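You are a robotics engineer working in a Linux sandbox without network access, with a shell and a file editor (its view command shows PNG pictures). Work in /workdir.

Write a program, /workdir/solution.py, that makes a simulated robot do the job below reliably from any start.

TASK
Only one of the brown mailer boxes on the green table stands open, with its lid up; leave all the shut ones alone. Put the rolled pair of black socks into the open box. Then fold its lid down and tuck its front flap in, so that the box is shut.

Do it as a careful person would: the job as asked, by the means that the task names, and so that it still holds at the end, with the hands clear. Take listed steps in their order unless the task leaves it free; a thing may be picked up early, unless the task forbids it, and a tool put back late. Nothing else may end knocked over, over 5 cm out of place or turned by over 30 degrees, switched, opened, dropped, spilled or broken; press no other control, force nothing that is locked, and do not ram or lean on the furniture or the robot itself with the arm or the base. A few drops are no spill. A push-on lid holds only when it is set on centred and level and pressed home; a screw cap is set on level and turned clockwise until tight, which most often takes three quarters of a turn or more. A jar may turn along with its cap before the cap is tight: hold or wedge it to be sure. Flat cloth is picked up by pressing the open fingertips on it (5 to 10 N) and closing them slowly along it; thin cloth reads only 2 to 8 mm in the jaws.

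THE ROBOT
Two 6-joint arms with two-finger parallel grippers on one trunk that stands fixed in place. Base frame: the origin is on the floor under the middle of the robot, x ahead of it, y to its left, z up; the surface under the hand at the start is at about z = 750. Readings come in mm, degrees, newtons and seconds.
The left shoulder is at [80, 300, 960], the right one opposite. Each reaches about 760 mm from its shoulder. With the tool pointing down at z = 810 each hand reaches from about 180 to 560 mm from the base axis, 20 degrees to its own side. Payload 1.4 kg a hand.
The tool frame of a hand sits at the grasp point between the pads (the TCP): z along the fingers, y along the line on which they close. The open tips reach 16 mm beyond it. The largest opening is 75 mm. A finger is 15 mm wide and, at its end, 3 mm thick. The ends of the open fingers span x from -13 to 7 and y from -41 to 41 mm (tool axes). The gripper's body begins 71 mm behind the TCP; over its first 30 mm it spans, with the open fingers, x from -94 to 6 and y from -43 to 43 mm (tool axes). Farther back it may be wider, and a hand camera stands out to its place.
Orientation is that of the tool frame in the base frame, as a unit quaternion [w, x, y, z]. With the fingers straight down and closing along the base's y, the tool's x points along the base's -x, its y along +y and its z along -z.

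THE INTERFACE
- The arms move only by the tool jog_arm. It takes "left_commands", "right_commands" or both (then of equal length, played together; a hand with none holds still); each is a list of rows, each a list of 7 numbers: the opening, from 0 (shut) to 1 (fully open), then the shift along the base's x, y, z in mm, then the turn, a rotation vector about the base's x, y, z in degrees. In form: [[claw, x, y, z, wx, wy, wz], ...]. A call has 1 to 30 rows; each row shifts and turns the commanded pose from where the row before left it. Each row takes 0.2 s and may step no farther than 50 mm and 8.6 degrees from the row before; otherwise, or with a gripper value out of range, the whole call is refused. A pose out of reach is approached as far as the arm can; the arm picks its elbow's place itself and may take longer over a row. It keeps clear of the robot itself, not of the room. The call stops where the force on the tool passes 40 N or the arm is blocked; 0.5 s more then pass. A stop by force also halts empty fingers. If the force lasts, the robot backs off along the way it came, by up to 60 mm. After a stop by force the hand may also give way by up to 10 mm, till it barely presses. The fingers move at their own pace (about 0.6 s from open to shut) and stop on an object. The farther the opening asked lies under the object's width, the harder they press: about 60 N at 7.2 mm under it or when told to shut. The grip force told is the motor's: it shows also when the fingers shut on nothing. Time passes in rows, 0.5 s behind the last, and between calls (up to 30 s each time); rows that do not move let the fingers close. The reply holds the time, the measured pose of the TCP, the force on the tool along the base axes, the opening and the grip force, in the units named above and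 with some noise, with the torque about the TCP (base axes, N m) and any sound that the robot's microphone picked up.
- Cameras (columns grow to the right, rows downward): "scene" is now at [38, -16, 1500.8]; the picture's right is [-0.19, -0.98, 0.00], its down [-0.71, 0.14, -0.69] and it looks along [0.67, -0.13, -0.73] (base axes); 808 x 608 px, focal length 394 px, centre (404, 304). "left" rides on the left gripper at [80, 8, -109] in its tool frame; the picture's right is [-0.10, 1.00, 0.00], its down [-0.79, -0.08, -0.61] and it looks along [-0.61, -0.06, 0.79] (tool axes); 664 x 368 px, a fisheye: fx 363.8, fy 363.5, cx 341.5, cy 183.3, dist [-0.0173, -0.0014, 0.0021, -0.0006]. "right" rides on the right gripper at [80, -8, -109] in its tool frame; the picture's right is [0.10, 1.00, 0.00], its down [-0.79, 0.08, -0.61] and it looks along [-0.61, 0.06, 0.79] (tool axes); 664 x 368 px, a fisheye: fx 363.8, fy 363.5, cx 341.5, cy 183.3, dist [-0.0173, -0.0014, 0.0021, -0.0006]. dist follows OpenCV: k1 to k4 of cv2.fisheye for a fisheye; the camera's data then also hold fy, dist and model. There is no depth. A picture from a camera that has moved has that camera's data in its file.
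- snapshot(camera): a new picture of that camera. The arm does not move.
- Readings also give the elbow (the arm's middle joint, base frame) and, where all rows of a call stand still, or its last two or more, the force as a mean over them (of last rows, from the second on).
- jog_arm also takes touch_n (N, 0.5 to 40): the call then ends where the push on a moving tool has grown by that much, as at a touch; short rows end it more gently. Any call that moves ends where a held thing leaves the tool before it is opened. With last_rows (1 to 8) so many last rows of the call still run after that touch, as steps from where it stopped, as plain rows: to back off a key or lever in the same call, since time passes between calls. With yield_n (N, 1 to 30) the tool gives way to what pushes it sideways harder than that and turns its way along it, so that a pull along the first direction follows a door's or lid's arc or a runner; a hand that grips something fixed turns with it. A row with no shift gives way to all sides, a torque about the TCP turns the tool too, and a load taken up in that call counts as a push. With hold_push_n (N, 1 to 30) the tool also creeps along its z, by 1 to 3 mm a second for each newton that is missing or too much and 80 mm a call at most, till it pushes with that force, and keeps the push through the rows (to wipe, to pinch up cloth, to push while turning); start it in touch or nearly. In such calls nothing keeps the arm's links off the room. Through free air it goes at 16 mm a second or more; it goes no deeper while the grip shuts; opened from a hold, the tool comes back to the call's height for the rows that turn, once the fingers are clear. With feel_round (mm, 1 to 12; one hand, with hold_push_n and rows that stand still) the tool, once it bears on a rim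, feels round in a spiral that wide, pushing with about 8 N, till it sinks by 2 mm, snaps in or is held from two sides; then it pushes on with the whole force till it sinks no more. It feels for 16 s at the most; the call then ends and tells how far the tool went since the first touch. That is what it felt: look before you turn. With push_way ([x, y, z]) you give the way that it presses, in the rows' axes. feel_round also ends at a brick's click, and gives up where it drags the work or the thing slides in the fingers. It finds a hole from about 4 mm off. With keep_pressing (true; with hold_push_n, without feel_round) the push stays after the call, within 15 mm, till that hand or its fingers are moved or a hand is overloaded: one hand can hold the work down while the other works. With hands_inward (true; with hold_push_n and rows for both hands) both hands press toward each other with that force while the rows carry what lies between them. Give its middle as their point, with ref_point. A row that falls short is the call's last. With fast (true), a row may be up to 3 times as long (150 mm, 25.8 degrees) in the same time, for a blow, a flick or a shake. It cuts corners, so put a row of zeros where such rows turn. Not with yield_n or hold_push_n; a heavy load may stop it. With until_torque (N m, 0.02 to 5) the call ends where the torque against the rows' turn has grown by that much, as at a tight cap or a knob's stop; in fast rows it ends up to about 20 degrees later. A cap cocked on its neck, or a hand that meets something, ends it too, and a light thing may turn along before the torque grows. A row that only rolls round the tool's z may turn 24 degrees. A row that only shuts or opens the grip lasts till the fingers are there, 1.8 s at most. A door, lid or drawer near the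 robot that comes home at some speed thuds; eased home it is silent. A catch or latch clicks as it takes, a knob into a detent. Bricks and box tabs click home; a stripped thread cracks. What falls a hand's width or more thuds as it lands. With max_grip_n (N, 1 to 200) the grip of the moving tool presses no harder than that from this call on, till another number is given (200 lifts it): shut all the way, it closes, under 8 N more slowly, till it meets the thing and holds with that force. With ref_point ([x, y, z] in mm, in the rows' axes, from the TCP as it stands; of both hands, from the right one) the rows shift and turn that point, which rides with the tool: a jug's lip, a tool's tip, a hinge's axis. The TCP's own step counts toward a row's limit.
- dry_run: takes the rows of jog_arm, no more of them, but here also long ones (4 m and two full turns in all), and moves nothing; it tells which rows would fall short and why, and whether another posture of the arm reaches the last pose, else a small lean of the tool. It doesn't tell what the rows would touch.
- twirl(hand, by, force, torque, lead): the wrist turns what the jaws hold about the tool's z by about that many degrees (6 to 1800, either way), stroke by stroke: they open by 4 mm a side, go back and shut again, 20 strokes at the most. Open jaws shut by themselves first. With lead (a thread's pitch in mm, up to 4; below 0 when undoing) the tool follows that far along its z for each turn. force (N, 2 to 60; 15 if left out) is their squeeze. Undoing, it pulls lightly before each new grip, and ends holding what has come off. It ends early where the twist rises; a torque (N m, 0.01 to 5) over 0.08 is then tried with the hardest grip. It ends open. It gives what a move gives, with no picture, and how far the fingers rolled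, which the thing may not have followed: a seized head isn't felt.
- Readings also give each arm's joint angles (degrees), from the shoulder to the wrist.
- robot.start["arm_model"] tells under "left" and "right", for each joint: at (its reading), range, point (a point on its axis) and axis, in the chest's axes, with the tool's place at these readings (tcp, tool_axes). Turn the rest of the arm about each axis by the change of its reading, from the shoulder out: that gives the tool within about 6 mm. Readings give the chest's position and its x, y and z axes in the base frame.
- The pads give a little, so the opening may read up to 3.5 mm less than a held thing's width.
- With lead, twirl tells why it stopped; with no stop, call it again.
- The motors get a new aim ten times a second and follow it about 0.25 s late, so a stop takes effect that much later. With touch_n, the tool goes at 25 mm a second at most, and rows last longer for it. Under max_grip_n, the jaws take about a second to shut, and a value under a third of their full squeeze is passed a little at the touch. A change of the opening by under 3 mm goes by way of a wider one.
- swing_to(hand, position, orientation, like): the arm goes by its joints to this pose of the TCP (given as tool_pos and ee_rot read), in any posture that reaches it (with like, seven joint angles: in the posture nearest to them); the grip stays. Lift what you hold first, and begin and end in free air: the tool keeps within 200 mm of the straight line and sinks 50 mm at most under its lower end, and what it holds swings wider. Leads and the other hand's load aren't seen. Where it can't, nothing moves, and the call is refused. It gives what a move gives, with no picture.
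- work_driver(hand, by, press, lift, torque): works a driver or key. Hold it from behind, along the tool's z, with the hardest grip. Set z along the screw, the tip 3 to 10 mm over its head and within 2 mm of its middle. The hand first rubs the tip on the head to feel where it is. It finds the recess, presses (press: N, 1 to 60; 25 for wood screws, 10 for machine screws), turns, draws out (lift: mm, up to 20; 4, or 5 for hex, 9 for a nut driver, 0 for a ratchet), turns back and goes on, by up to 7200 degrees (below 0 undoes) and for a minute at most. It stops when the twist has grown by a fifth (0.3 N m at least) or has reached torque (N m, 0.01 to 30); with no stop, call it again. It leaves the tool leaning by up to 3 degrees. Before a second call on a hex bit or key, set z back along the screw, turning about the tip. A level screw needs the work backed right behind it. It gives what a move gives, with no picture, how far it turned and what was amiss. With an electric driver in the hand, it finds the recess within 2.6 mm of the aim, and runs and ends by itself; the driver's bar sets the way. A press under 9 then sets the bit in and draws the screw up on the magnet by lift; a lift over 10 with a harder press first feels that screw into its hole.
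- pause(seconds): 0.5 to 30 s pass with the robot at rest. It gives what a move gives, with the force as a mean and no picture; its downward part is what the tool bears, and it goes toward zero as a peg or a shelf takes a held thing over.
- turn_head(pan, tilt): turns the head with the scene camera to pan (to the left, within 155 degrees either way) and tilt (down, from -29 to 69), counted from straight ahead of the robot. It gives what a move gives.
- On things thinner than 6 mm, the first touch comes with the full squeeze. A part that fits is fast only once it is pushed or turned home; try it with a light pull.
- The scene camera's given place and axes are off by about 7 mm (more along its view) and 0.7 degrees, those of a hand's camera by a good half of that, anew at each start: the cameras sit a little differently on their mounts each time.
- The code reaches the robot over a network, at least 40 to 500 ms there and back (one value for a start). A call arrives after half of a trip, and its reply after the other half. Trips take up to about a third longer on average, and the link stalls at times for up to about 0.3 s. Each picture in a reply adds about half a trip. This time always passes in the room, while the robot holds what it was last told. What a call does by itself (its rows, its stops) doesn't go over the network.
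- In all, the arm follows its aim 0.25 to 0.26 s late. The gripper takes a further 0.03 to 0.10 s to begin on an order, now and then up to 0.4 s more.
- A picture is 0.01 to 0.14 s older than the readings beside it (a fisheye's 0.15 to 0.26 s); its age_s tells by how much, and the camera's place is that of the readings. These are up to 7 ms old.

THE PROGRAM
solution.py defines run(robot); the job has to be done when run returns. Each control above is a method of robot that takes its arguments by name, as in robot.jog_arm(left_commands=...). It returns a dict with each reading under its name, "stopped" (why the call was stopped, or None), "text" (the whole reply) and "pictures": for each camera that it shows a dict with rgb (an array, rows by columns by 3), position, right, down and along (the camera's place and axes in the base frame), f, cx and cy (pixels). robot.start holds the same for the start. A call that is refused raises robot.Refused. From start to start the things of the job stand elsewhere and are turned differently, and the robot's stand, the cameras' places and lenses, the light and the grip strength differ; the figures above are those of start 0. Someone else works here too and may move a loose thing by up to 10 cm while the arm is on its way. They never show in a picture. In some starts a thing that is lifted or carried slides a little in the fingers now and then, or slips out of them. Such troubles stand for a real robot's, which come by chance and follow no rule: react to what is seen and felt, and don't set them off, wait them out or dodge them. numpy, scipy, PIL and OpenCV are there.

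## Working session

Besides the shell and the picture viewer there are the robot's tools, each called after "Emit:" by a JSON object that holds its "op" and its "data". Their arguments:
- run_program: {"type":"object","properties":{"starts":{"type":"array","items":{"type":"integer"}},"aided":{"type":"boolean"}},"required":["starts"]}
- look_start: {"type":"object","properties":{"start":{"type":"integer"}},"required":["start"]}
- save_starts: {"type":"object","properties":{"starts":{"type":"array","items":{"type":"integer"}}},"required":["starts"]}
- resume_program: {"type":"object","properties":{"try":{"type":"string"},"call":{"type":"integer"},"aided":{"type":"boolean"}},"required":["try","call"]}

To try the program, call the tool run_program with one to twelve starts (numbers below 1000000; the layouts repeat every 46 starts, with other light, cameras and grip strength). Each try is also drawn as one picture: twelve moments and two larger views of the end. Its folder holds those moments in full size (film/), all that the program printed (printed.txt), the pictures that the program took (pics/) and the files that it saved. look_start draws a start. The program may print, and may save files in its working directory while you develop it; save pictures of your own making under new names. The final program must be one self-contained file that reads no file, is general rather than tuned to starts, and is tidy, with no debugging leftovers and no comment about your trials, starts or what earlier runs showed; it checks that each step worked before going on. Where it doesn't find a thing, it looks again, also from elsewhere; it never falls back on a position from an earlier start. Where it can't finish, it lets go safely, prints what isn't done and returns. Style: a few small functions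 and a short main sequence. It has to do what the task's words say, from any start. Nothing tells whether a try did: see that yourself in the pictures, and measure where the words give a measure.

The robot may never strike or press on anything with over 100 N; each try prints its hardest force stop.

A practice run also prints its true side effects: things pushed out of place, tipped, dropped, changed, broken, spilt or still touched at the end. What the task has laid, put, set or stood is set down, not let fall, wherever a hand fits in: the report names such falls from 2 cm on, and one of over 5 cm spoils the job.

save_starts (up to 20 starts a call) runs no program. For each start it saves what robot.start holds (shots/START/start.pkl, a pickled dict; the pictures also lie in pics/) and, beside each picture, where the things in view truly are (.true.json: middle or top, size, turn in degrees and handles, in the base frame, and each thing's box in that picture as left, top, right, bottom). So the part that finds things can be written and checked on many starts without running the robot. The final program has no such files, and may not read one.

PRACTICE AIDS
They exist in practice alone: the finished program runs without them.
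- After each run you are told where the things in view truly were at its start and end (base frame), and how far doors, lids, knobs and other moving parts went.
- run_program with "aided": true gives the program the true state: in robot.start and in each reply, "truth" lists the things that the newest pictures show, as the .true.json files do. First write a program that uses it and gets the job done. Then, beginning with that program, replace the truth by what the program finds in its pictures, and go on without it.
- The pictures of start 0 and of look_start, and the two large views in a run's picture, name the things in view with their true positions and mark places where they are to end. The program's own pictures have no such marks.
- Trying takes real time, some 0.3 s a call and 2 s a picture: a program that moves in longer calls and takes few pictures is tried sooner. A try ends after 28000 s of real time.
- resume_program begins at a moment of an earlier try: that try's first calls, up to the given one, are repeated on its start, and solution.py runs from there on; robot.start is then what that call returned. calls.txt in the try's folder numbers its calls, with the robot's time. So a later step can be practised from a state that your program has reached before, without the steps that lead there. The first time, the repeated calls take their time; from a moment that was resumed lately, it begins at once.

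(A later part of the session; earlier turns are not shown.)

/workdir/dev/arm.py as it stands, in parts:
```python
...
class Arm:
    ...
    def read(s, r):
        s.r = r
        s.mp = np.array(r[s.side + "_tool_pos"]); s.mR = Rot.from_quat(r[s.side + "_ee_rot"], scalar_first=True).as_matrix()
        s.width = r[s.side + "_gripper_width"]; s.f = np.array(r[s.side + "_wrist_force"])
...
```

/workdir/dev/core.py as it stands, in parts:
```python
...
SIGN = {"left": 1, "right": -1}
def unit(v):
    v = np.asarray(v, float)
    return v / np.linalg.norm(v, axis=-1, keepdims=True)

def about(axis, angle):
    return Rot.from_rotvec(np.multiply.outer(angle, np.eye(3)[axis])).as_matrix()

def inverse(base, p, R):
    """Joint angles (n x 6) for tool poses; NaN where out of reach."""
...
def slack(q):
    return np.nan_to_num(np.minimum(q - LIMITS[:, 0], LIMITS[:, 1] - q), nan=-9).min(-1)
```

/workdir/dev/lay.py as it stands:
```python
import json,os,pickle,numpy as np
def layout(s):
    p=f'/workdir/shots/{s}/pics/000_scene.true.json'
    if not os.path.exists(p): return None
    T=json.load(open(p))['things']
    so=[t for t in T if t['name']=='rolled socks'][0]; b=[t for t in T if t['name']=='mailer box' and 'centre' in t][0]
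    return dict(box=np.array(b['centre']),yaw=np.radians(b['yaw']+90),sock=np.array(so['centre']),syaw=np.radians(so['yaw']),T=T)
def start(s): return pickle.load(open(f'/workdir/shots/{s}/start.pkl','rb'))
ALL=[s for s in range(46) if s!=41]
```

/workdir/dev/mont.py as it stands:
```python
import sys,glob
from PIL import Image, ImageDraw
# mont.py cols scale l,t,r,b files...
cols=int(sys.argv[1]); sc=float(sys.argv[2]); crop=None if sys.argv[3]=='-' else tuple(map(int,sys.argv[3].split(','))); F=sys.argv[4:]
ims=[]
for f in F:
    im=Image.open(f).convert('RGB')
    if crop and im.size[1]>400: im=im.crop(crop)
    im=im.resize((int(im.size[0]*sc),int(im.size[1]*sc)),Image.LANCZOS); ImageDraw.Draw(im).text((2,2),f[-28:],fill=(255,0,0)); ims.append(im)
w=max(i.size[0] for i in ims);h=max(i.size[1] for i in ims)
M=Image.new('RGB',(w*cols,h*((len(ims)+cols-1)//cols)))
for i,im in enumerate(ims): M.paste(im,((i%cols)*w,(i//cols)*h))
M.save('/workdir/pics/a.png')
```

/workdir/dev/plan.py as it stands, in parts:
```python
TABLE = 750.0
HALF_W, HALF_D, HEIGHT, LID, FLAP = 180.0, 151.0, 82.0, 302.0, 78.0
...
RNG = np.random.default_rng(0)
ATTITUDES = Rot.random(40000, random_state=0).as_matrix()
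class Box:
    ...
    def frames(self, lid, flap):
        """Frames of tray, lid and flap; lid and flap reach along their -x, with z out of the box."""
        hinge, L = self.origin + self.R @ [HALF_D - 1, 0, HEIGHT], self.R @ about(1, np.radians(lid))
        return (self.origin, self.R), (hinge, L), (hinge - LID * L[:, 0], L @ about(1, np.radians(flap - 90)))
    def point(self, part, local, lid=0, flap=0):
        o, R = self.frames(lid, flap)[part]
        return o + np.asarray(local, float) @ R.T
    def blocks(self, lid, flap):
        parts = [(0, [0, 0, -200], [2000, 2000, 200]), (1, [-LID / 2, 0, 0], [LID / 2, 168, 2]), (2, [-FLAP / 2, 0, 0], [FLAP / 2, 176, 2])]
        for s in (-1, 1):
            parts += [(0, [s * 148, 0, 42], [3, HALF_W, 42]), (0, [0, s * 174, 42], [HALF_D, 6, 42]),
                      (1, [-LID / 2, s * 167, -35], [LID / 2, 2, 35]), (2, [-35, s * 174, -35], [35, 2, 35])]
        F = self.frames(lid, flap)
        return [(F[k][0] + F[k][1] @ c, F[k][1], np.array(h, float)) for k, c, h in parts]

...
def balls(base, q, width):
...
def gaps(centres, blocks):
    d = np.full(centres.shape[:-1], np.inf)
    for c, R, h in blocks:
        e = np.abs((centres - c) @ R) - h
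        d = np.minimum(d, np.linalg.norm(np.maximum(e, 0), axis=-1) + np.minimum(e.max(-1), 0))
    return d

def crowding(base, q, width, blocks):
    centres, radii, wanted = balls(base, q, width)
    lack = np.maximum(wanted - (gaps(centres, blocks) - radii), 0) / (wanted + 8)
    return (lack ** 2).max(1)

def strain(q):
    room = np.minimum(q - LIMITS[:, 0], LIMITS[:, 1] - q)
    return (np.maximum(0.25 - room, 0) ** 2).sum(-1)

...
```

Emit:
{"op": "resume_program", "data": {"try": "006_start0", "call": 28, "aided": true}}

```text
start 0: the program ran to its end; ended at 76 s after 37 calls; force stops 0; side effects: none; picture: runs/007_start0/film.png
truly, at the start (base frame, mm): rolled socks middle [680.0, 156.0, 780.0], turned 118.0 degrees; mailer box top [511.0, -82.0, 753.0], turned -130.0 degrees; mailer box lid middle [606.0, -162.0, 979.0], turned to 79.9 degrees (shut 0.0, open 112.0); front flap middle [578.0, -138.0, 1166.0], turned to 90.0 degrees (shut 0.0, open 90.0); dust flap middle [474.0, -269.0, 971.0], turned to 0.0 degrees (shut 0.0, open 60.0); bagged grey top middle [310.0, -509.0, 783.0], turned -136.0 degrees; bagged light blue top middle [288.0, -530.0, 798.0], turned -133.0 degrees; bagged black top middle [334.0, -524.0, 764.0], turned -137.0 degrees; bagged rainbow top middle [300.0, -599.0, 815.0], turned -138.0 degrees; mailer box middle [511.0, -83.0, 792.0], turned -130.0 degrees; dust flap middle [689.0, -13.0, 971.0], turned to 0.0 degrees (shut 0.0, open 60.0); bagged orange sweatshirt middle [499.0, -683.0, 775.0], turned -138.0 degrees
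truly, at the end (base frame, mm): rolled socks middle [680.0, 156.0, 780.0], turned 118.0 degrees; mailer box lid middle [522.0, -96.0, 832.0], turned to -0.0 degrees (shut 0.0, open 112.0); front flap middle [413.0, 6.0, 793.0], turned to 0.0 degrees (shut 0.0, open 90.0); dust flap middle [409.0, -220.0, 798.0], turned to 1.0 degrees (shut 0.0, open 60.0); mailer box middle [521.0, -96.0, 792.0], turned -133.0 degrees; bagged grey top middle [310.0, -509.0, 783.0], turned -136.0 degrees; bagged black top middle [334.0, -524.0, 764.0], turned -137.0 degrees; bagged light blue top middle [288.0, -530.0, 798.0], turned -133.0 degrees
truly, parts that move: mailer box lid turns from 0 (shut) to 112 (open) degrees: 79.9 at the start, -0 to 79.9 on the way, -0 at the end; front flap turns from 0 (shut) to 90 (open) degrees: 90 at the start, -0 to 90 on the way, 0 at the end; dust flap turns from 0 (shut) to 60 (open) degrees: 0 at the start, 0 to 0 on the way, 0 at the end; dust flap turns from 0 (shut) to 60 (open) degrees: 0 at the start, 0 to 0 on the way, 0 at the end; dust flap turns from 0 (shut) to 60 (open) degrees: 0 at the start, 0 to 1 on the way, 1 at the end; front flap turns from 0 (shut) to 90 (open) degrees: 90 at the start, 90 to 90 on the way, 90 at the end; front flap turns from 0 (shut) to 90 (open) degrees: 0 at the start, 0 to 0 on the way, 0 at the end; dust flap turns from 0 (shut) to 60 (open) degrees: 0 at the start, 0 to 0 on the way, 0 at the end
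8.5  12.  -67.2]
 [-29.3  12.1 144.4 -17.8  11.9 -67.4]
 [-29.3  14.6 144.5 -20.4  11.8 -67.5]
 [-29.5  17.3 144.  -22.7  11.7 -67.6]
 [-29.7  20.  143.1 -24.5  11.6 -67.7]
 [-33.6  21.8 146.1 -33.3   2.7 -71.5]
 [-34.9  25.6 147.4 -41.3  -0.2 -76.1]
 [-35.9  31.  148.9 -53.9  -2.1 -72.9]
 [-37.7  32.5 147.1 -53.8  -6.2 -74.2]
 [-39.2  35.2 146.  -57.9  -9.6 -73.3]]
travel 0.00 l 50.8 err [5.7 2.9 2.4] F [-1.1  2.   2.9] w 0.0   bl=-0.0 ff=79.4 df=0.5 df=0.5 box=[511.0, -82.0, 792.0],-130.0,0
80 l 52.7 err [3.  1.9 4.6] F [1.3 1.5 2.8] w 0.0   bl=-0.0 ff=77.9 df=0.6 df=0.6 box=[511.0, -82.0, 792.0],-130.0,0
70 l 53.9 err [3.1 1.6 4.4] F [-1.3  3.1  2. ] w 0.0   bl=-0.0 ff=68.4 df=0.7 df=0.7 box=[511.0, -82.0, 792.0],-130.0,0
60 l 55.0 err [1.4 2.2 2.8] F [-1.6  0.5  1.2] w 0.0   bl=-0.0 ff=58.8 df=0.7 df=0.7 box=[511.0, -82.0, 792.0],-130.0,0
50 l 56.2 err [0.3 3.5 2.7] F [-2.9  1.9  2.9] w 0.0   bl=-0.0 ff=50.3 df=0.8 df=0.8 box=[511.0, -82.0, 792.0],-130.0,0
40 l 57.5 err [0.7 1.9 1.7] F [0.3 2.1 0.9] w 0.0   bl=-0.0 ff=39.3 df=0.8 df=0.8 box=[511.0, -82.0, 792.0],-130.0,0
30 l 58.7 err [0.4 2.3 1.3] F [-1.8  3.   4.5] w 0.0   bl=-0.0 ff=29.7 df=0.9 df=0.9 box=[511.0, -82.0, 792.0],-130.0,0
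20 l 60.0 err [1.3 1.5 1.4] F [-0.3  1.1  4.7] w 0.0   bl=-0.0 ff=19.1 df=0.9 df=0.9 box=[511.0, -82.0, 792.0],-130.0,0
10 l 61.2 err [-0.5  3.   2. ] F [-2.   3.1  3.5] w 0.0   bl=-0.0 ff=12.0 df=1.0 df=1.0 box=[511.0, -82.0, 792.0],-130.0,0
0 l 62.3 err [-1.2  3.4  1.7] F [-2.1  3.4  2.4] w 0.0   bl=-0.0 ff=3.0 df=1.0 df=1.0 box=[511.0, -82.0, 792.0],-130.0,0
 l 63.5 err [-2.6  4.1  1.3] F [-4.4  3.9  5. ] w 0.0  ['heard: thud'] bl=-0.0 ff=-0.0 df=1.0 df=1.0 box=[511.0, -83.0, 792.0],-130.0,0
 l 64.5 err [-2.3  5.2  0.1] F [-5.6  5.6  4.2] w 0.0   bl=-0.0 ff=-0.0 df=1.0 df=1.0 box=[514.0, -86.0, 792.0],-131.0,0
 l 65.5 err [-3.2  6.8 -0.2] F [-5.1  5.8  4.7] w 0.0   bl=-0.0 ff=-0.0 df=1.0 df=1.0 box=[516.0, -88.0, 792.0],-131.0,0
 l 66.5 err [-2.9  7.8 -1.4] F [-5.7  5.9  5.7] w 0.0   bl=-0.0 ff=-0.0 df=1.0 df=1.0 box=[519.0, -92.0, 792.0],-132.0,0
 l 67.4 err [-3.2  8.7 -1.8] F [-5.8  6.   6. ] w 0.0   bl=-0.0 ff=-0.0 df=1.0 df=1.0 box=[521.0, -96.0, 792.0],-133.0,0
 l 68.9 err [ 1.8  2.2 -5.9] F [ 2.  -1.8 -4.8] w 0.0   bl=-0.0 ff=0.0 df=1.0 df=1.0 box=[521.0, -96.0, 792.0],-133.0,0
 r 70.3 err [ 3.5 -3.6 -3. ] F [ 4.8  0.2 -1.2] w 0.0   bl=-0.0 ff=0.0 df=1.0 df=1.0 box=[521.0, -96.0, 792.0],-133.0,0
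bl=-0.0 ff=0.0 df=1.0 df=1.0 box=[521.0, -96.0, 792.0],-133.0,0
```

```bash
cd /workdir/runs/007_start0; head -8 printed.txt;  python3 /workdir/dev/mont.py 3 1.0 100,200,700,560 $(ls pics/*scene.png | sed -n '3p;7p;13p;15p') $(ls pics/*left.png | tail -2)
```

```text
travel 0.00 r 41.9 err [-0.3 -2.   8.7] F [-9.  -3.6 -0.6] w 0.0   bl=-0.0 ff=79.5 df=0.2 df=0.2 box=[511.0, -82.0, 792.0],-130.0,0
 r 43.1 err [ 2.6 -2.6 11. ] F [-3.8 -1.3 -0.3] w 0.0   bl=-0.0 ff=79.5 df=0.2 df=0.2 box=[511.0, -82.0, 792.0],-130.0,0
 r 44.7 err [ 4.9 -1.7 20.3] F [2.7 0.5 6.6] w 0.0   bl=-0.0 ff=79.5 df=0.3 df=0.3 box=[511.0, -82.0, 792.0],-130.0,0
1.8343383271181861 [[-29.    4.1 143.   -8.5  12.  -67.2]
 [-29.3  12.1 144.4 -17.8  11.9 -67.4]
 [-29.3  14.6 144.5 -20.4  11.8 -67.5]
 [-29.5  17.3 144.  -22.7  11.7 -67.6]
 [-29.7  20.  143.1 -24.5  11.6 -67.7]
```

View /workdir/pics/a.png

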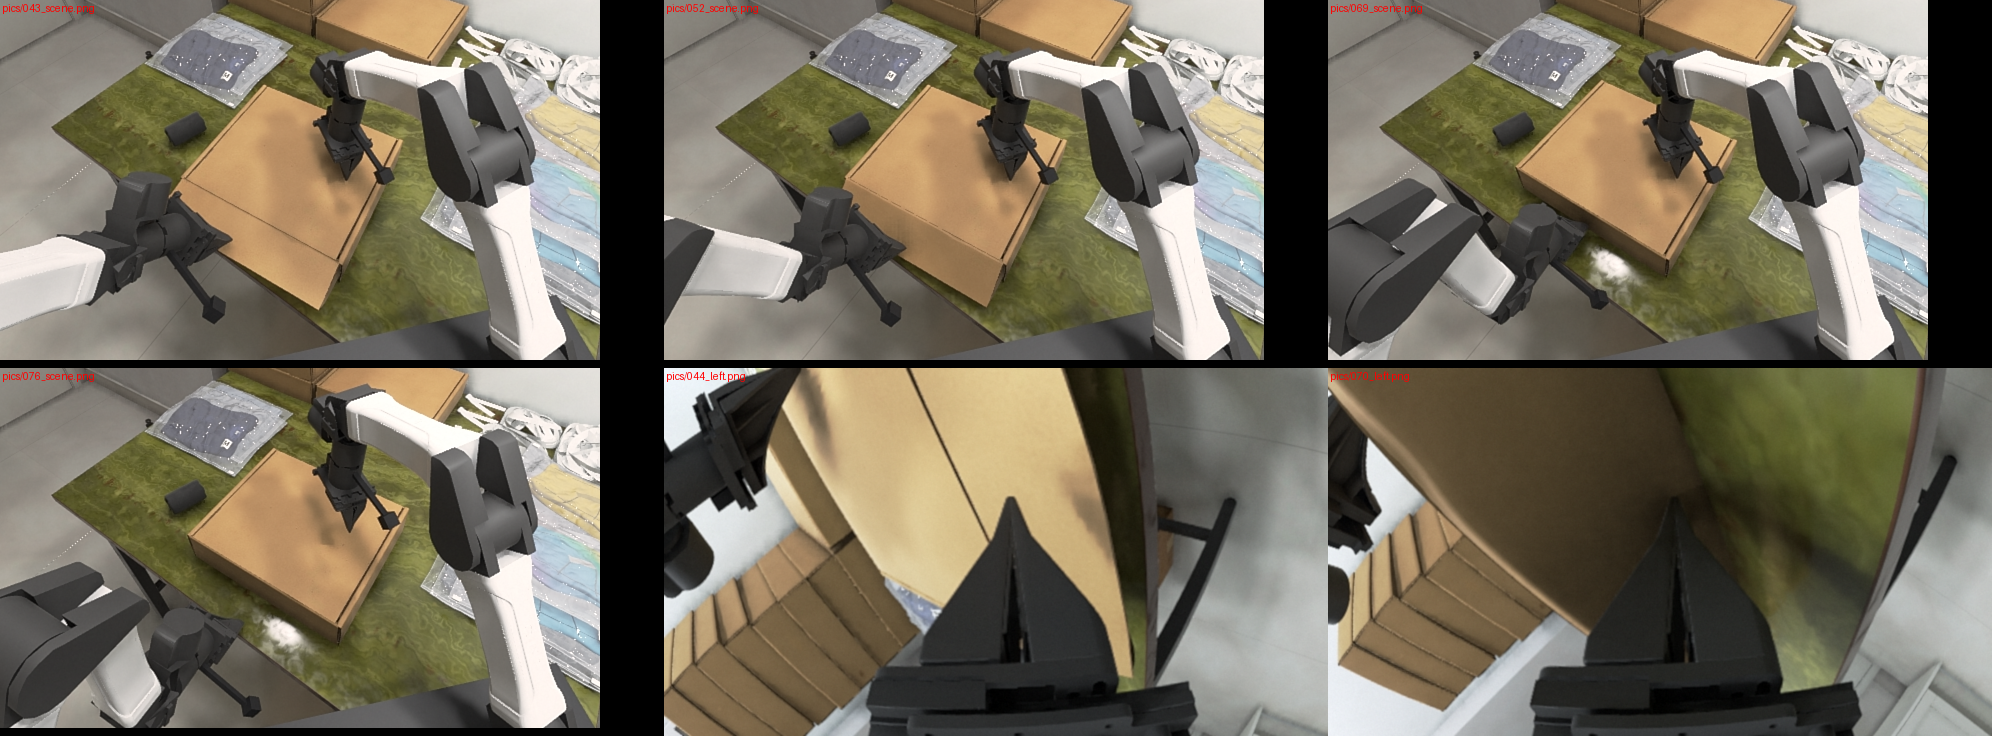

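```bash
cd /workdir/dev
cat > t4.py <<'E'
from lay import *
import cv2
out=[]
for s in [1,3,6,8,10,12,13,25,33,36,44,50]:
    im=start(s)['pictures']['scene']['rgb']
    f=cv2.GaussianBlur(im.astype(np.float32),(0,0),0.8)+4
    r,g,b=np.log(f).transpose(2,0,1)
    brown=np.minimum(np.clip(((r-g)-0.3*(g-b)-0.06)/0.06,-1,1),np.clip((r-b-0.35)/0.15,-1,1))
    green=np.minimum(np.clip(-((r-g)-0.3*(g-b)-0.0)/0.06,-1,1),np.clip((g-b-0.3)/0.15,-1,1))
    dark=np.minimum(np.clip((85-f.max(2))/20,-1,1),np.clip((0.3-np.abs((r+g)/2-b))/0.15,-1,1))
    v=((np.dstack([brown,green,dark])+1)*127).astype(np.uint8)
    out.append(cv2.resize(v,(500,376),interpolation=cv2.INTER_AREA))
cv2.imwrite('../pics/a.png',np.vstack([np.hstack(out[i:i+4]) for i in (0,4,8)])[:,:,::-1])
def proj(c,P):
    d=P-c['position']; return int(c['cx']+c['f']*(d@c['right'])/(d@c['along'])),int(c['cy']+c['f']*(d@c['down'])/(d@c['along']))
A=[]
for s in range(60):
    L=layout(s)
    if not L: continue
    c=start(s)['pictures']['scene']; y=L['yaw']; u=np.array([np.cos(y),np.sin(y),0]); v=np.array([-u[1],u[0],0])
    row=[]
    for P in [L['sock'],L['box']+[0,0,-40],L['box']+125*u+[0,0,190],L['box']-150*u,L['sock']+[0,0,-30]+u*80]:
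        x,yy=proj(c,P); m=np.median(c['rgb'][yy-4:yy+5,x-4:x+5].reshape(-1,3),0)+4; l=np.log(m); row.append([m.max(),l[0]-l[1],l[1]-l[2]])
    A.append(row)
np.set_printoptions(precision=2,suppress=True,linewidth=200)
for n,a in zip('sock floor lid front table'.split(),np.array(A).transpose(1,0,2)): print(n,np.percentile(a,[0,10,50,90,100],axis=0).T.round(2).tolist())
E
python3 t4.py
```

```text
sock [[36.0, 44.6, 57.0, 66.2, 71.0], [-0.1, -0.04, 0.0, 0.05, 0.09], [-0.06, -0.01, 0.02, 0.08, 0.24]]
floor [[110.0, 130.6, 157.0, 182.2, 213.0], [0.11, 0.18, 0.22, 0.28, 0.3], [0.25, 0.3, 0.35, 0.4, 0.44]]
lid [[59.0, 74.8, 81.0, 96.0, 102.0], [0.0, 0.21, 0.25, 0.3, 0.33], [0.05, 0.37, 0.43, 0.48, 0.52]]
front [[50.0, 60.8, 75.0, 96.2, 170.0], [0.03, 0.13, 0.19, 0.24, 0.27], [0.15, 0.28, 0.37, 0.5, 0.71]]
table [[72.0, 81.6, 99.0, 126.6, 151.0], [-0.12, -0.04, 0.0, 0.04, 0.21], [-0.04, 0.34, 0.62, 0.72, 0.78]]
```

View /workdir/pics/a.png

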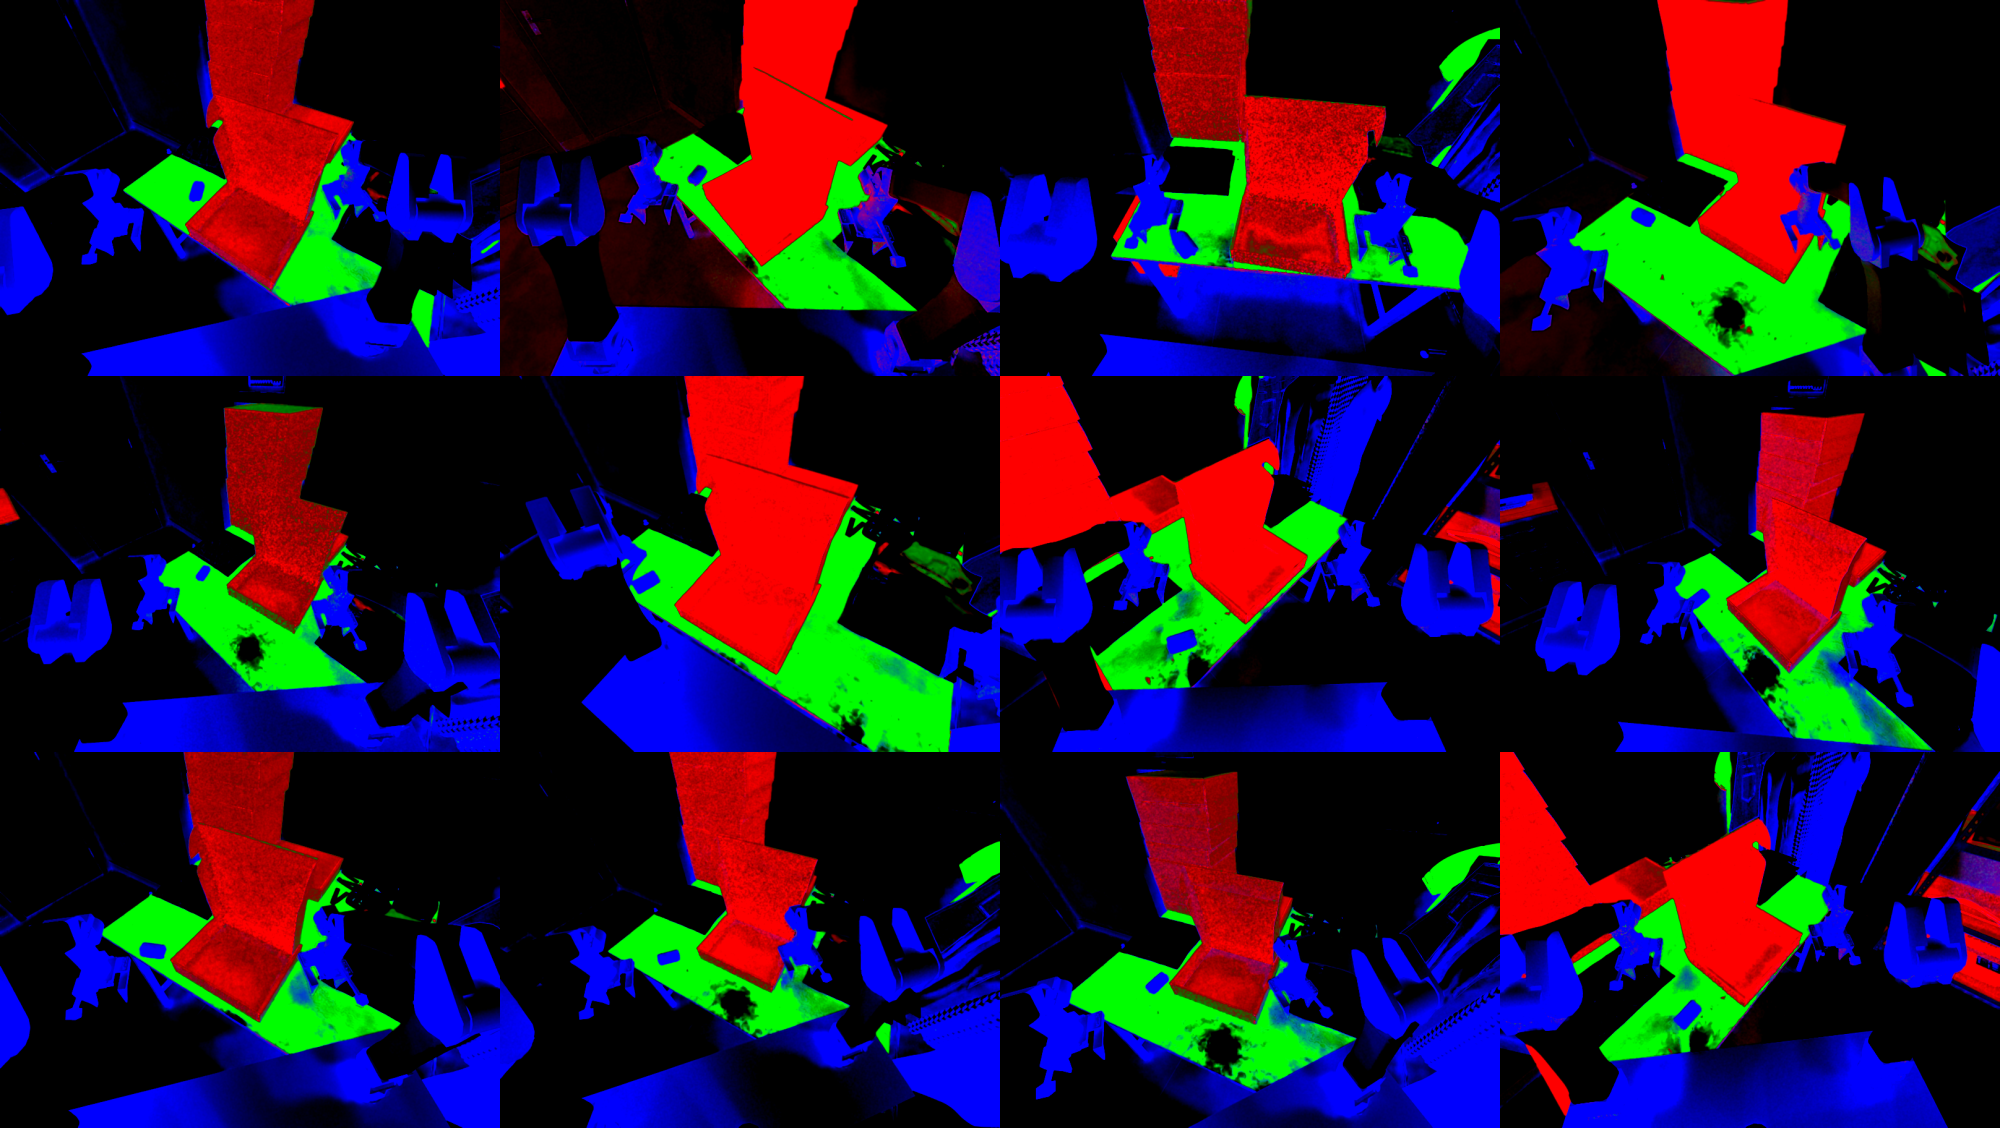

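```bash
cd /workdir/dev; cat > see.py <<'E'

class View:
    """A picture, with soft maps (-1 to 1) of where it shows card, green table and black things."""
    def __init__(self, picture, trim=(0, 0, 0)):
        self.picture = picture
        self.mount(trim)
        rgb = cv2.GaussianBlur(picture["rgb"].astype(np.float32), (0, 0), 0.8) + 4
        red, yellow = -np.diff(np.log(rgb)).transpose(2, 0, 1)
        for reach in (0.2, 0.08):
            grey = (np.hypot(red, yellow) < reach) & (rgb.max(2) < 240)
            red, yellow = red - np.median(red[grey]), yellow - np.median(yellow[grey])
        both = lambda a, b: np.clip(np.minimum(a, b), -1, 1)
        self.card = both((red - 0.08 - 0.05 * yellow) / 0.06, (yellow - 0.17) / 0.1)
        self.green = both((0.1 - red) / 0.06, (yellow - 0.15) / 0.1)
        self.black = both((100 - rgb.max(2)) / 20, (0.24 - np.hypot(red, yellow)) / 0.12)
        self.seen = np.ones(rgb.shape[:2], np.float32)

    def mount(self, trim):
        p = self.picture
        self.place = p["position"] + [0, 0, trim[2]]
        self.axes = cv2.Rodrigues(np.radians([trim[0], trim[1], 0.0]))[0] @ np.stack([p["right"], p["down"], p["along"]], 1)

    def pixels(self, points):
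        p, d = self.picture, (points - self.place) @ self.axes
        if p.get("model") == "fisheye":
            off = np.linalg.norm(d[..., :2], axis=-1, keepdims=True) + 1e-9
            a = np.arctan2(off, d[..., 2:])
            flat = d[..., :2] / off * a * np.polyval([*p["dist"][::-1], 1], np.minimum(a, 1.3) ** 2)
        else:
            flat = d[..., :2] / np.maximum(d[..., 2:], 30)
        return flat * [p["f"], p.get("fy", p["f"])] + [p["cx"], p["cy"]]

    def ground(self, pixel, z):
        p = self.picture
        ray = self.axes @ [(pixel[0] - p["cx"]) / p["f"], (pixel[1] - p["cy"]) / p["f"], 1]
        return self.place + ray * (z - self.place[2]) / min(ray[2], -0.05)

    def hide(self, centres, radii):
        rim = centres[:, None] + (radii[:, None, None] * 1.25 + 14) * ATTITUDES[:60, 0]
        for ring in self.pixels(rim):
            cv2.fillConvexPoly(self.seen, cv2.convexHull(ring.astype(np.int32)), 0)

    def contrast(self, kind, blur):
        soft = lambda a: cv2.GaussianBlur(a, (0, 0), blur)
        return self.seen * (kind - soft(kind * self.seen) / (soft(self.seen) + 1e-6))

    def draw(self, solids, scale=1.0):
        mask = np.zeros([round(n * scale) for n in self.seen.shape], np.uint8)
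        for solid in solids:
            cv2.fillConvexPoly(mask, cv2.convexHull(((self.pixels(solid) * scale - 0.5) * 16).astype(np.int32)), 1, shift=4)
        return mask

    def overlap(self, solids, weights):
        scale = weights.shape[0] / self.seen.shape[0]
        mask = self.draw(solids, scale)
        x, y, w, h = cv2.boundingRect(mask)
        mask = mask[y:y+h, x:x+w]
        return cv2.mean(weights[y:y+h, x:x+w], mask)[0] * cv2.countNonZero(mask) / scale ** 2 if w else 0

def climb(score, x, steps, rounds):
    x, steps = np.array(x, float), np.array(steps, float)
    best = score(x)
    for k in range(rounds):
        gained = True
        while gained:
            gained = False
            for d in np.r_[np.diag(steps), -np.diag(steps)] * 0.5 ** k:
                if d.any() and (s := score(x + d)) > best:
                    x, best, gained = x + d, s, True
    return best, x

def polish(score, x, steps):
    for _ in range(2):
        r = minimize(lambda d: -score(x + d * steps), np.zeros(len(x)), method="Nelder-Mead", options=dict(initial_simplex=np.r_[np.zeros((1, len(x))), np.eye(len(x))], xatol=0.03, fatol=1e9, maxfev=400))
        x = x + r.x * steps
    return -r.fun, x

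G = dict(W=180., Df=151., Db=151., H=84., lw=168., fw=175., fl=78., dd=66., ed=70., d0=262.)
def card_solids(box, lid, flap, G=G):
    parts = [(0, [(u, v * G['W'], z) for u in (-G['Df'], G['Db']) for v in (-1, 1) for z in (0, G['H'])]),
             (1, [(x, v * G['lw'], 0) for x in (0, -LID) for v in (-1, 1)]),
             (2, [(x, v * G['fw'], 0) for x in (0, -G['fl']) for v in (-1, 1)])]
    arc = np.linspace(0, np.pi / 2, 6)
    for s in (-1, 1):
        parts.append((1, [(x, s * G['lw'], z) for x, z in ((0, 0), (-8, -G['dd']), (-G['d0'], -G['dd']), (-G['d0'] - 22, -45), (-LID + 5, 0))]))
        parts.append((2, [(-3, s * G['fw'], 0)] + [(-3 - 72 * np.cos(a), s * G['fw'], -G['ed'] * np.sin(a)) for a in arc]))
    F = box.frames(lid, flap)
    return [F[k][0] + np.array(p) @ F[k][1].T for k, p in parts]

def sock_solid(centre, axis, radius=29.5, half=42):
    side = unit(np.cross(axis, [0.01, 0, 1]))
    a = np.linspace(0, 2 * np.pi, 24, endpoint=False)[:, None]
    ring = centre + radius * (np.cos(a) * side + np.sin(a) * np.cross(axis, side))
    return [np.r_[ring + half * axis, ring - half * axis]]

def heading(angle):
    return np.array([np.cos(angle), np.sin(angle), 0])

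def zoom(a, k):
    return cv2.resize(a, None, fx=k, fy=k, interpolation=cv2.INTER_AREA if k < 1 else cv2.INTER_LINEAR)

def find_box(view):
    rough = zoom(view.contrast(view.card, 20) + 0.3 * view.seen * np.minimum(view.card, 0), 0.25)
    score = lambda x: view.overlap(card_solids(Box(*x), 80, 90), rough)
    grid = [(x, y) for x in range(250, 900, 60) for y in range(-600, 601, 60)]
    h, w = view.seen.shape
    grid = [g for g in grid for c, r in [view.pixels(np.array([*g, TABLE + 40])).astype(int)] if 0 <= c < w and 0 <= r < h and (view.card[r, c] > 0 or not view.seen[r, c])]
    guesses = sorted(((x, y, a) for x, y in grid for a in np.radians(range(-80, 81, 20))), key=score)[-8:]
    return max((climb(score, g, [24, 24, 0.16], 3) for g in guesses), key=lambda f: f[0])[1]
E
sed -i 's/^import cv2$/import cv2\nfrom scipy.optimize import minimize/' core.py
cat > t5.py <<'E'
import time
exec(open('core.py').read()+open('plan.py').read()+open('see.py').read())
from lay import *
np.set_printoptions(precision=1, suppress=True, linewidth=200)
def mkview(st):
    v=View(st['pictures']['scene'])
    for side in SIGN:
        base=np.array([60,300.*SIGN[side],960])
        q=inverse(base,np.array(st[side+'_tool_pos']),Rot.from_quat(st[side+'_ee_rot'],scalar_first=True).as_matrix())
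        c,r,_=balls(base,q,75); v.hide(c[0],r)
    return v
if __name__=='__main__':
  res={};E=[]
  for s in range(60):
    L=layout(s)
    if not L: continue
    v=mkview(start(s)); t=time.time()
    x=find_box(v); t1=time.time()
    W=zoom(v.contrast(v.card,5),2)
    _,x3=polish(lambda x:v.overlap(card_solids(Box(*x),80,90),W),x,np.array([6,6,.02]))
    def sc(x):
        v.mount(x[3:]); return v.overlap(card_solids(Box(*x[:3]),80,90),W)-4*((x[3:]/[.4,.4,5])**2).sum()
    b,x6=polish(sc,np.r_[x3,0,0,0],np.array([4,4,.01,.3,.3,4]))
    tr=np.r_[L['box'][:2],L['yaw']]; k=np.array([1,1,57.3])
    E.append(np.r_[(x-tr)*k,(x3-tr)*k,(x6[:3]-tr)*k,x6[3:]]); res[s]=x6
    if np.abs(E[-1]).max()>22: print(s,E[-1],round(t1-t,1),round(time.time()-t1,1))
  E=np.array(E); print(E.mean(0),E.std(0),np.abs(E).max(0),sep='\n'); pickle.dump(res,open('fit.pkl','wb'))
  out=[]
  for s in (0,4,12):
    v=mkview(start(s)); x=res[s]; v.mount(x[3:]); im=zoom(v.picture['rgb'],3); m=v.draw(card_solids(Box(*x[:3]),80,90),3)
    for so in card_solids(Box(*x[:3]),80,90): cv2.drawContours(im,cv2.findContours(v.draw([so],3),0,1)[0],-1,(0,255,255),1)
    X,Y,w,h=cv2.boundingRect(m); out.append(cv2.resize(im[Y-20:Y+h+20,X-20:X+w+20],(650,850),interpolation=cv2.INTER_AREA))
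  cv2.imwrite('../pics/a.png',np.hstack(out)[:,:,::-1])
E
time python3 t5.py
```

```text
10 [28.   4.  -0.4 19.9  1.   1.3 22.1 -0.2  1.3  0.   0.   2.8] 0.4 0.3
11 [23.  -2.   0.6 19.7  0.6  0.8 13.7  3.1  0.8  0.2  0.  -8.7] 0.5 0.5
15 [ 30.  -10.   -0.7  29.1  -7.5  -0.4  13.3  -4.2  -0.3   0.2   0.6  -5.8] 0.4 0.2
20 [ 31.  -21.    1.   20.3 -14.   -0.8  17.2 -14.1  -0.9   0.    0.1  -3.5] 0.4 0.3
51 [24.   4.  -0.2 23.2  3.8  0.7 13.2  3.2  0.6 -0.1  0.5 -3.6] 0.5 0.4
[ 7.8 -2.4  0.3  4.1 -1.   0.3  4.3 -1.1  0.2 -0.   0.1  1.9]
[10.5  7.3  1.4 10.2  6.2  0.9  9.6  5.9  0.6  0.2  0.2  6.3]
[31.  21.   5.8 29.1 18.2  3.5 22.1 14.1  1.7  0.7  0.7 20.7]
real	0m55.660s
user	0m55.381s
sys	0m0.372s
```

View /workdir/pics/a.png

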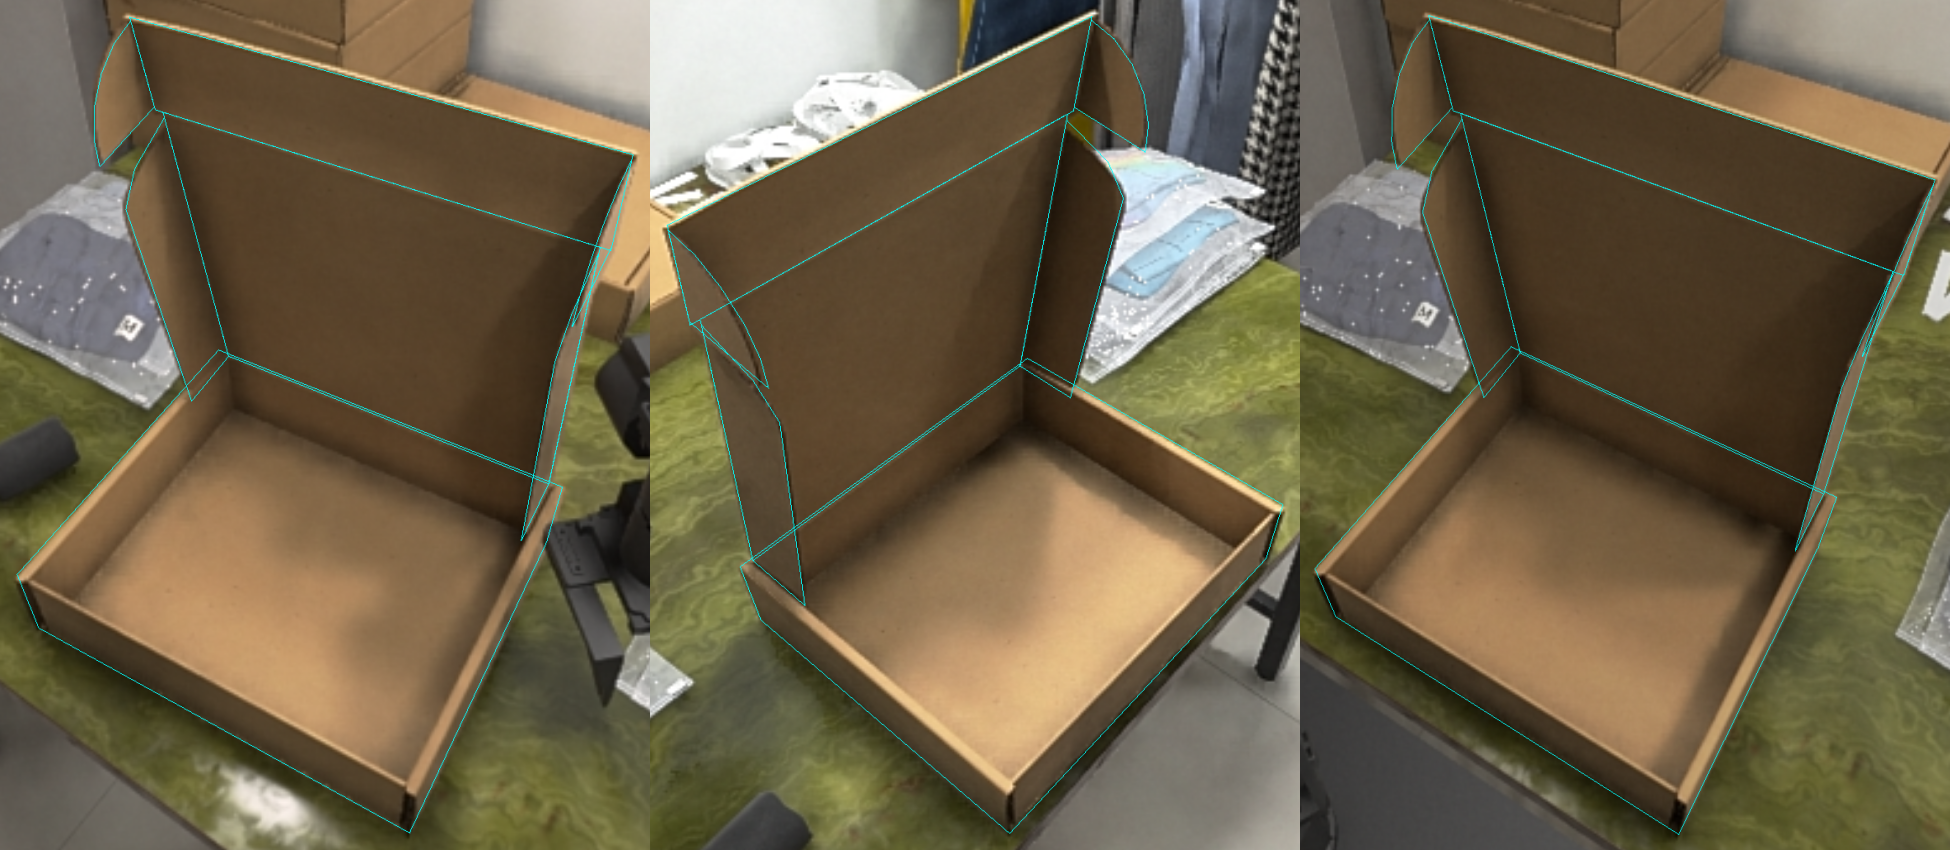

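```bash
cd /workdir/dev; cat > grasp.py <<'E'

SOCK_R, SOCK_HALF = 29.5, 42.0
HELD = np.array([-4.0, 0.0, 2.0])
UP = np.array([0, 0, 1.0])

def tool_for(heading, lean, slant, dip=0):
    """Tool axes round a roll: leaning sideways about its axis, slanting along it; the axis itself may dip."""
    return about(2, heading) @ about(1, dip) @ about(0, lean) @ about(1, np.pi + slant)

def pose_cost(base, p, R, width, blocks):
    q = inverse(base, p, R)
    ok = slack(q) > 0
    cost = np.full(len(q), np.inf)
    if ok.any():
        cost[ok] = 10 * crowding(base, q[ok], width, blocks) + 3 * strain(q[ok])
    return cost

def best_grasp(base, centre, angle, slant, blocks):
    skew, lean = np.radians(np.meshgrid([-8, 0, 8, 172, 180, 188], np.arange(-54, 55, 3))).reshape(2, -1)
    R = tool_for(angle + skew, lean, slant)
    p = centre - R @ HELD
    cost = pose_cost(base, p, R, 75, blocks) + 0.5 * pose_cost(base, p - 50 * R[:, :, 2], R, 75, blocks) + 6 * lean ** 2 + slant ** 2 + 15 * np.sin(skew) ** 2
    k = cost.argmin()
    return cost[k], R[k], np.degrees([skew[k], lean[k], slant])

def best_release(base, box, slant, blocks):
    def costs(x):
        u, v, angle, lean, dip = x.T
        R = box.R @ tool_for(angle, lean, slant, dip)
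        p = box.point(0, np.c_[u, v, 5 + SOCK_R * np.cos(dip) + SOCK_HALF * abs(np.sin(dip))]) - R @ HELD
        c, s = abs(np.cos(angle)), abs(np.sin(angle))
        room = np.minimum(143 - abs(u) - SOCK_HALF * c - SOCK_R * s, 155 - abs(v) - SOCK_HALF * s - SOCK_R * c)
        return (pose_cost(base, p, R, 75, blocks) + pose_cost(base, p + 110 * UP, R, 60, blocks) + 3 * lean ** 2 + 12 * dip ** 2
                + 10 * (np.maximum(35 - room, 0) / 35) ** 2 + (v / 150) ** 2), p, R
    span = np.array([100, 110, np.pi, 0.9, 0.4])
    x = span * RNG.uniform(-1, 1, (3000, 5))
    for spread in (0.15, 0.08, 0.04, 0):
        cost, p, R = costs(x)
        best = np.argsort(cost)[:10]
        x = np.r_[x[best], np.repeat(x[best], 30, 0) + spread * span * RNG.normal(size=(300, 5))]
    return cost[best[0]], p[best[0]], R[best[0]], x[0] * [1, 1, 57.3, 57.3, 57.3]
E
python3 - <<'E'
import re
s=open('plan.py').read()
s=s.replace("parts = [(0, [0, 0, -200], [2000, 2000, 200]), (1,","parts = [(1,")
s=s.replace("""    lack = np.maximum(wanted - (gaps(centres, blocks) - radii), 0) / (wanted + 8)
""","""    room = np.minimum(gaps(centres, blocks) - radii, 2 * (centres[..., 2] - TABLE - radii))
    lack = np.maximum(wanted - room, 0) / (wanted + 8)
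""")
open('plan.py','w').write(s)
E
cat > t6.py <<'E'
import time
exec(open('core.py').read()+open('plan.py').read()+open('grasp.py').read())
from lay import *
np.set_printoptions(precision=0, suppress=True, linewidth=200)
base=np.array([60,300,960.])
for s in ALL:
    L=layout(s); box=Box(*L['box'][:2],L['yaw']); B=box.blocks(80,90); t=time.time()
    opts=[]
    for sl in np.radians(np.arange(-54,55,9)):
        g=best_grasp(base,L['sock'],L['syaw'],sl,B)
        if np.isfinite(g[0]): opts.append((g,best_release(base,box,sl,B)))
    if not opts: print(s,None); continue
    g,r=min(opts,key=lambda o:o[0][0]+o[1][0]); g0=min(opts,key=lambda o:o[0][0])[0]
    print(s,f'{g[0]:.1f}',g[2],f'{r[0]:.1f}',r[3],f'  | {g0[0]:.1f}',g0[2],f'| rel0 {best_release(base,box,0.,B)[0]:.1f}')
E
time python3 t6.py
```

```text
0 0.7 [180.   6. -45.] 0.0 [ 53.  -8. -20.  -0.  -1.]   | 0.7 [180.   6. -45.] | rel0 0.2
1 1.8 [172. -18. -45.] 0.0 [37.  3. 36.  1. -0.]   | 1.8 [172. -18. -45.] | rel0 0.1
2 0.2 [180.   0. -18.] 0.1 [ -42.   15. -138.    9.   -0.]   | 0.2 [180.   0. -18.] | rel0 0.1
3 0.4 [  0.   3. -36.] 0.0 [-60.  -6.  -1.   0.  -0.]   | 0.4 [  0.   3. -36.] | rel0 0.1
4 0.0 [180.   0.   9.] 0.1 [-25.  31. 175.   9.  -1.]   | 0.0 [180.   0.   0.] | rel0 0.2
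5 0.2 [  0.   0. -27.] 0.0 [-64.   0.   2.   0.   1.]   | 0.1 [  0.  -3. -18.] | rel0 0.2
6 0.0 [0. 0. 9.] 0.2 [-44.  28.  73. -14.   2.]   | 0.0 [0. 0. 0.] | rel0 0.3
7 2.9 [  0.  27. -45.] 0.1 [-55. -20.  -1.   0.   5.]   | 2.9 [  0.  27. -45.] | rel0 1.4
8 3.2 [172. -27. -45.] 3.1 [-40. -44.  15. -23. -12.]   | 3.2 [172. -27. -45.] | rel0 10.1
9 3.4 [188.   3. -45.] 0.1 [40.  9. 36. -6. -4.]   | 3.4 [188.   3. -45.] | rel0 0.3
10 0.6 [180.   3. -45.] 0.4 [-48. -10.   1.   1.  -4.]   | 0.6 [180.   3. -45.] | rel0 2.2
11 0.4 [180.   0. -36.] 0.0 [-59.  15.  -3.  -0.  -2.]   | 0.4 [180.   0. -36.] | rel0 1.2
12 0.0 [0. 0. 0.] 0.0 [-28.   0.  74.  -0.  -0.]   | 0.0 [0. 0. 0.] | rel0 0.0
13 0.0 [0. 0. 9.] 0.4 [-17.  43. 181.  17.  -2.]   | 0.0 [0. 0. 0.] | rel0 0.4
14 2.6 [  8. -27.  -9.] 0.0 [-51.   2. -16.   0.  -1.]   | 2.6 [  8. -27.  -9.] | rel0 0.0
15 30.8 [188.  39. -27.] 4.2 [-40. -50.  28. -44. -17.]   | 27.2 [  0. -42.   0.] | rel0 9.5
16 1.7 [188.  24. -36.] 0.1 [-56.  -8.   3.  -2.  -4.]   | 1.4 [  0. -27.   0.] | rel0 1.6
17 0.0 [0. 0. 0.] 0.5 [-56.  43.  27. -20.  -3.]   | 0.0 [0. 0. 0.] | rel0 0.5
18 5.5 [  0.  18. -54.] 0.4 [-52.  11.  -1.  -3.   9.]   | 5.5 [  0.  18. -54.] | rel0 0.7
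19 0.5 [  0.   3. -36.] 0.0 [21.  8. 49.  0.  0.]   | 0.5 [  0.   3. -36.] | rel0 0.1
20 0.7 [  0. -15. -18.] 0.0 [-63.  28.   6.   4.   0.]   | 0.7 [  0. -15. -18.] | rel0 0.1
21 0.4 [180.   9. -27.] 0.0 [-2. 16. 50. -2.  0.]   | 0.4 [180.   9. -27.] | rel0 0.0
22 5.6 [ 0. 33.  0.] 0.9 [-31. -32.  92. -30.  -1.]   | 5.6 [ 0. 33.  0.] | rel0 0.9
23 0.1 [180.   0.  18.] 0.3 [  0.  59. 176.  10.  -0.]   | 0.0 [0. 0. 0.] | rel0 0.3
24 37.8 [188. -45.   0.] 0.0 [-46.  -1.  96.  -6.  -1.]   | 37.8 [188. -45.   0.] | rel0 0.0
25 0.2 [  0.   0. -27.] 0.1 [-61.  19. -10.   5.  -4.]   | 0.2 [  0.   0. -27.] | rel0 0.7
26 5.9 [ -8. -21. -54.] 0.1 [-2. 26. 58. -9.  3.]   | 5.9 [ -8. -21. -54.] | rel0 0.4
27 57.9 [ 0. 51.  0.] 0.1 [-45.   9. -89.  11.   0.]   | 57.9 [ 0. 51.  0.] | rel0 0.1
28 0.4 [  0. -12.  -9.] 0.1 [-55. -14.  78. -10.  -1.]   | 0.4 [  0. -12.  -9.] | rel0 0.2
29 0.0 [180.   0.   0.] 0.4 [-38.  40. 177.  17.  -3.]   | 0.0 [180.   0.   0.] | rel0 0.4
30 0.6 [180.   0. -45.] 0.2 [-52. -11.  -1.  -2.  -0.]   | 0.5 [180.  -6. -36.] | rel0 2.2
31 0.6 [ 0. 18.  9.] 0.0 [-36.   3. -97.   2.  -0.]   | 0.6 [ 0. 18.  9.] | rel0 0.0
32 0.6 [180.   0. -45.] 0.3 [-52. -36.   1.   3.  -1.]   | 0.5 [180.  -6. -36.] | rel0 1.8
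33 0.5 [ 0. 15.  0.] 0.2 [-54.  -8. -85.  13.  -2.]   | 0.5 [ 0. 15.  0.] | rel0 0.2
34 1.7 [  8.  21. -45.] 0.0 [52.  1. 23. -3. -1.]   | 1.7 [  8.  21. -45.] | rel0 0.1
35 0.1 [ 0.  0. 18.] 0.4 [-14.  47. 173.  14.  -6.]   | 0.0 [0. 0. 9.] | rel0 0.4
36 0.4 [180.   3. -36.] 0.1 [-54.   3.  -2.   2.  -5.]   | 0.1 [ 0. -3.  9.] | rel0 1.6
37 1.4 [180.  24.  18.] 0.1 [-51.  -7. -87.   9.   1.]   | 1.4 [180.  24.  18.] | rel0 0.1
38 0.2 [180.   0. -27.] 0.0 [-19.  16.  63.   0.   0.]   | 0.2 [180.   0. -27.] | rel0 0.0
39 2.7 [ -8. -18. -45.] 0.0 [53.  4. 24.  0. -0.]   | 2.7 [ -8. -18. -45.] | rel0 0.0
40 0.2 [  0.   0. -27.] 0.1 [-65.  27.  -2.   0.  -5.]   | 0.2 [  0.   0. -27.] | rel0 0.7
42 38.2 [188.  42. -54.] 0.2 [ 21.  23.  46. -13.   2.]   | 38.2 [188.  42. -54.] | rel0 0.6
43 0.8 [  0.  -9. -36.] 0.0 [-57.  -0.   2.   1.  -1.]   | 0.8 [  0.  -9. -36.] | rel0 0.1
44 0.7 [180.   0. -45.] 0.3 [-50.   5.  -3.   1.  -2.]   | 0.7 [180.   0. -45.] | rel0 2.0
45 0.0 [0. 0. 0.] 0.3 [-57.  37.  65. -16.   2.]   | 0.0 [0. 0. 0.] | rel0 0.3
real	0m46.414s
user	0m45.709s
sys	0m0.788s
```

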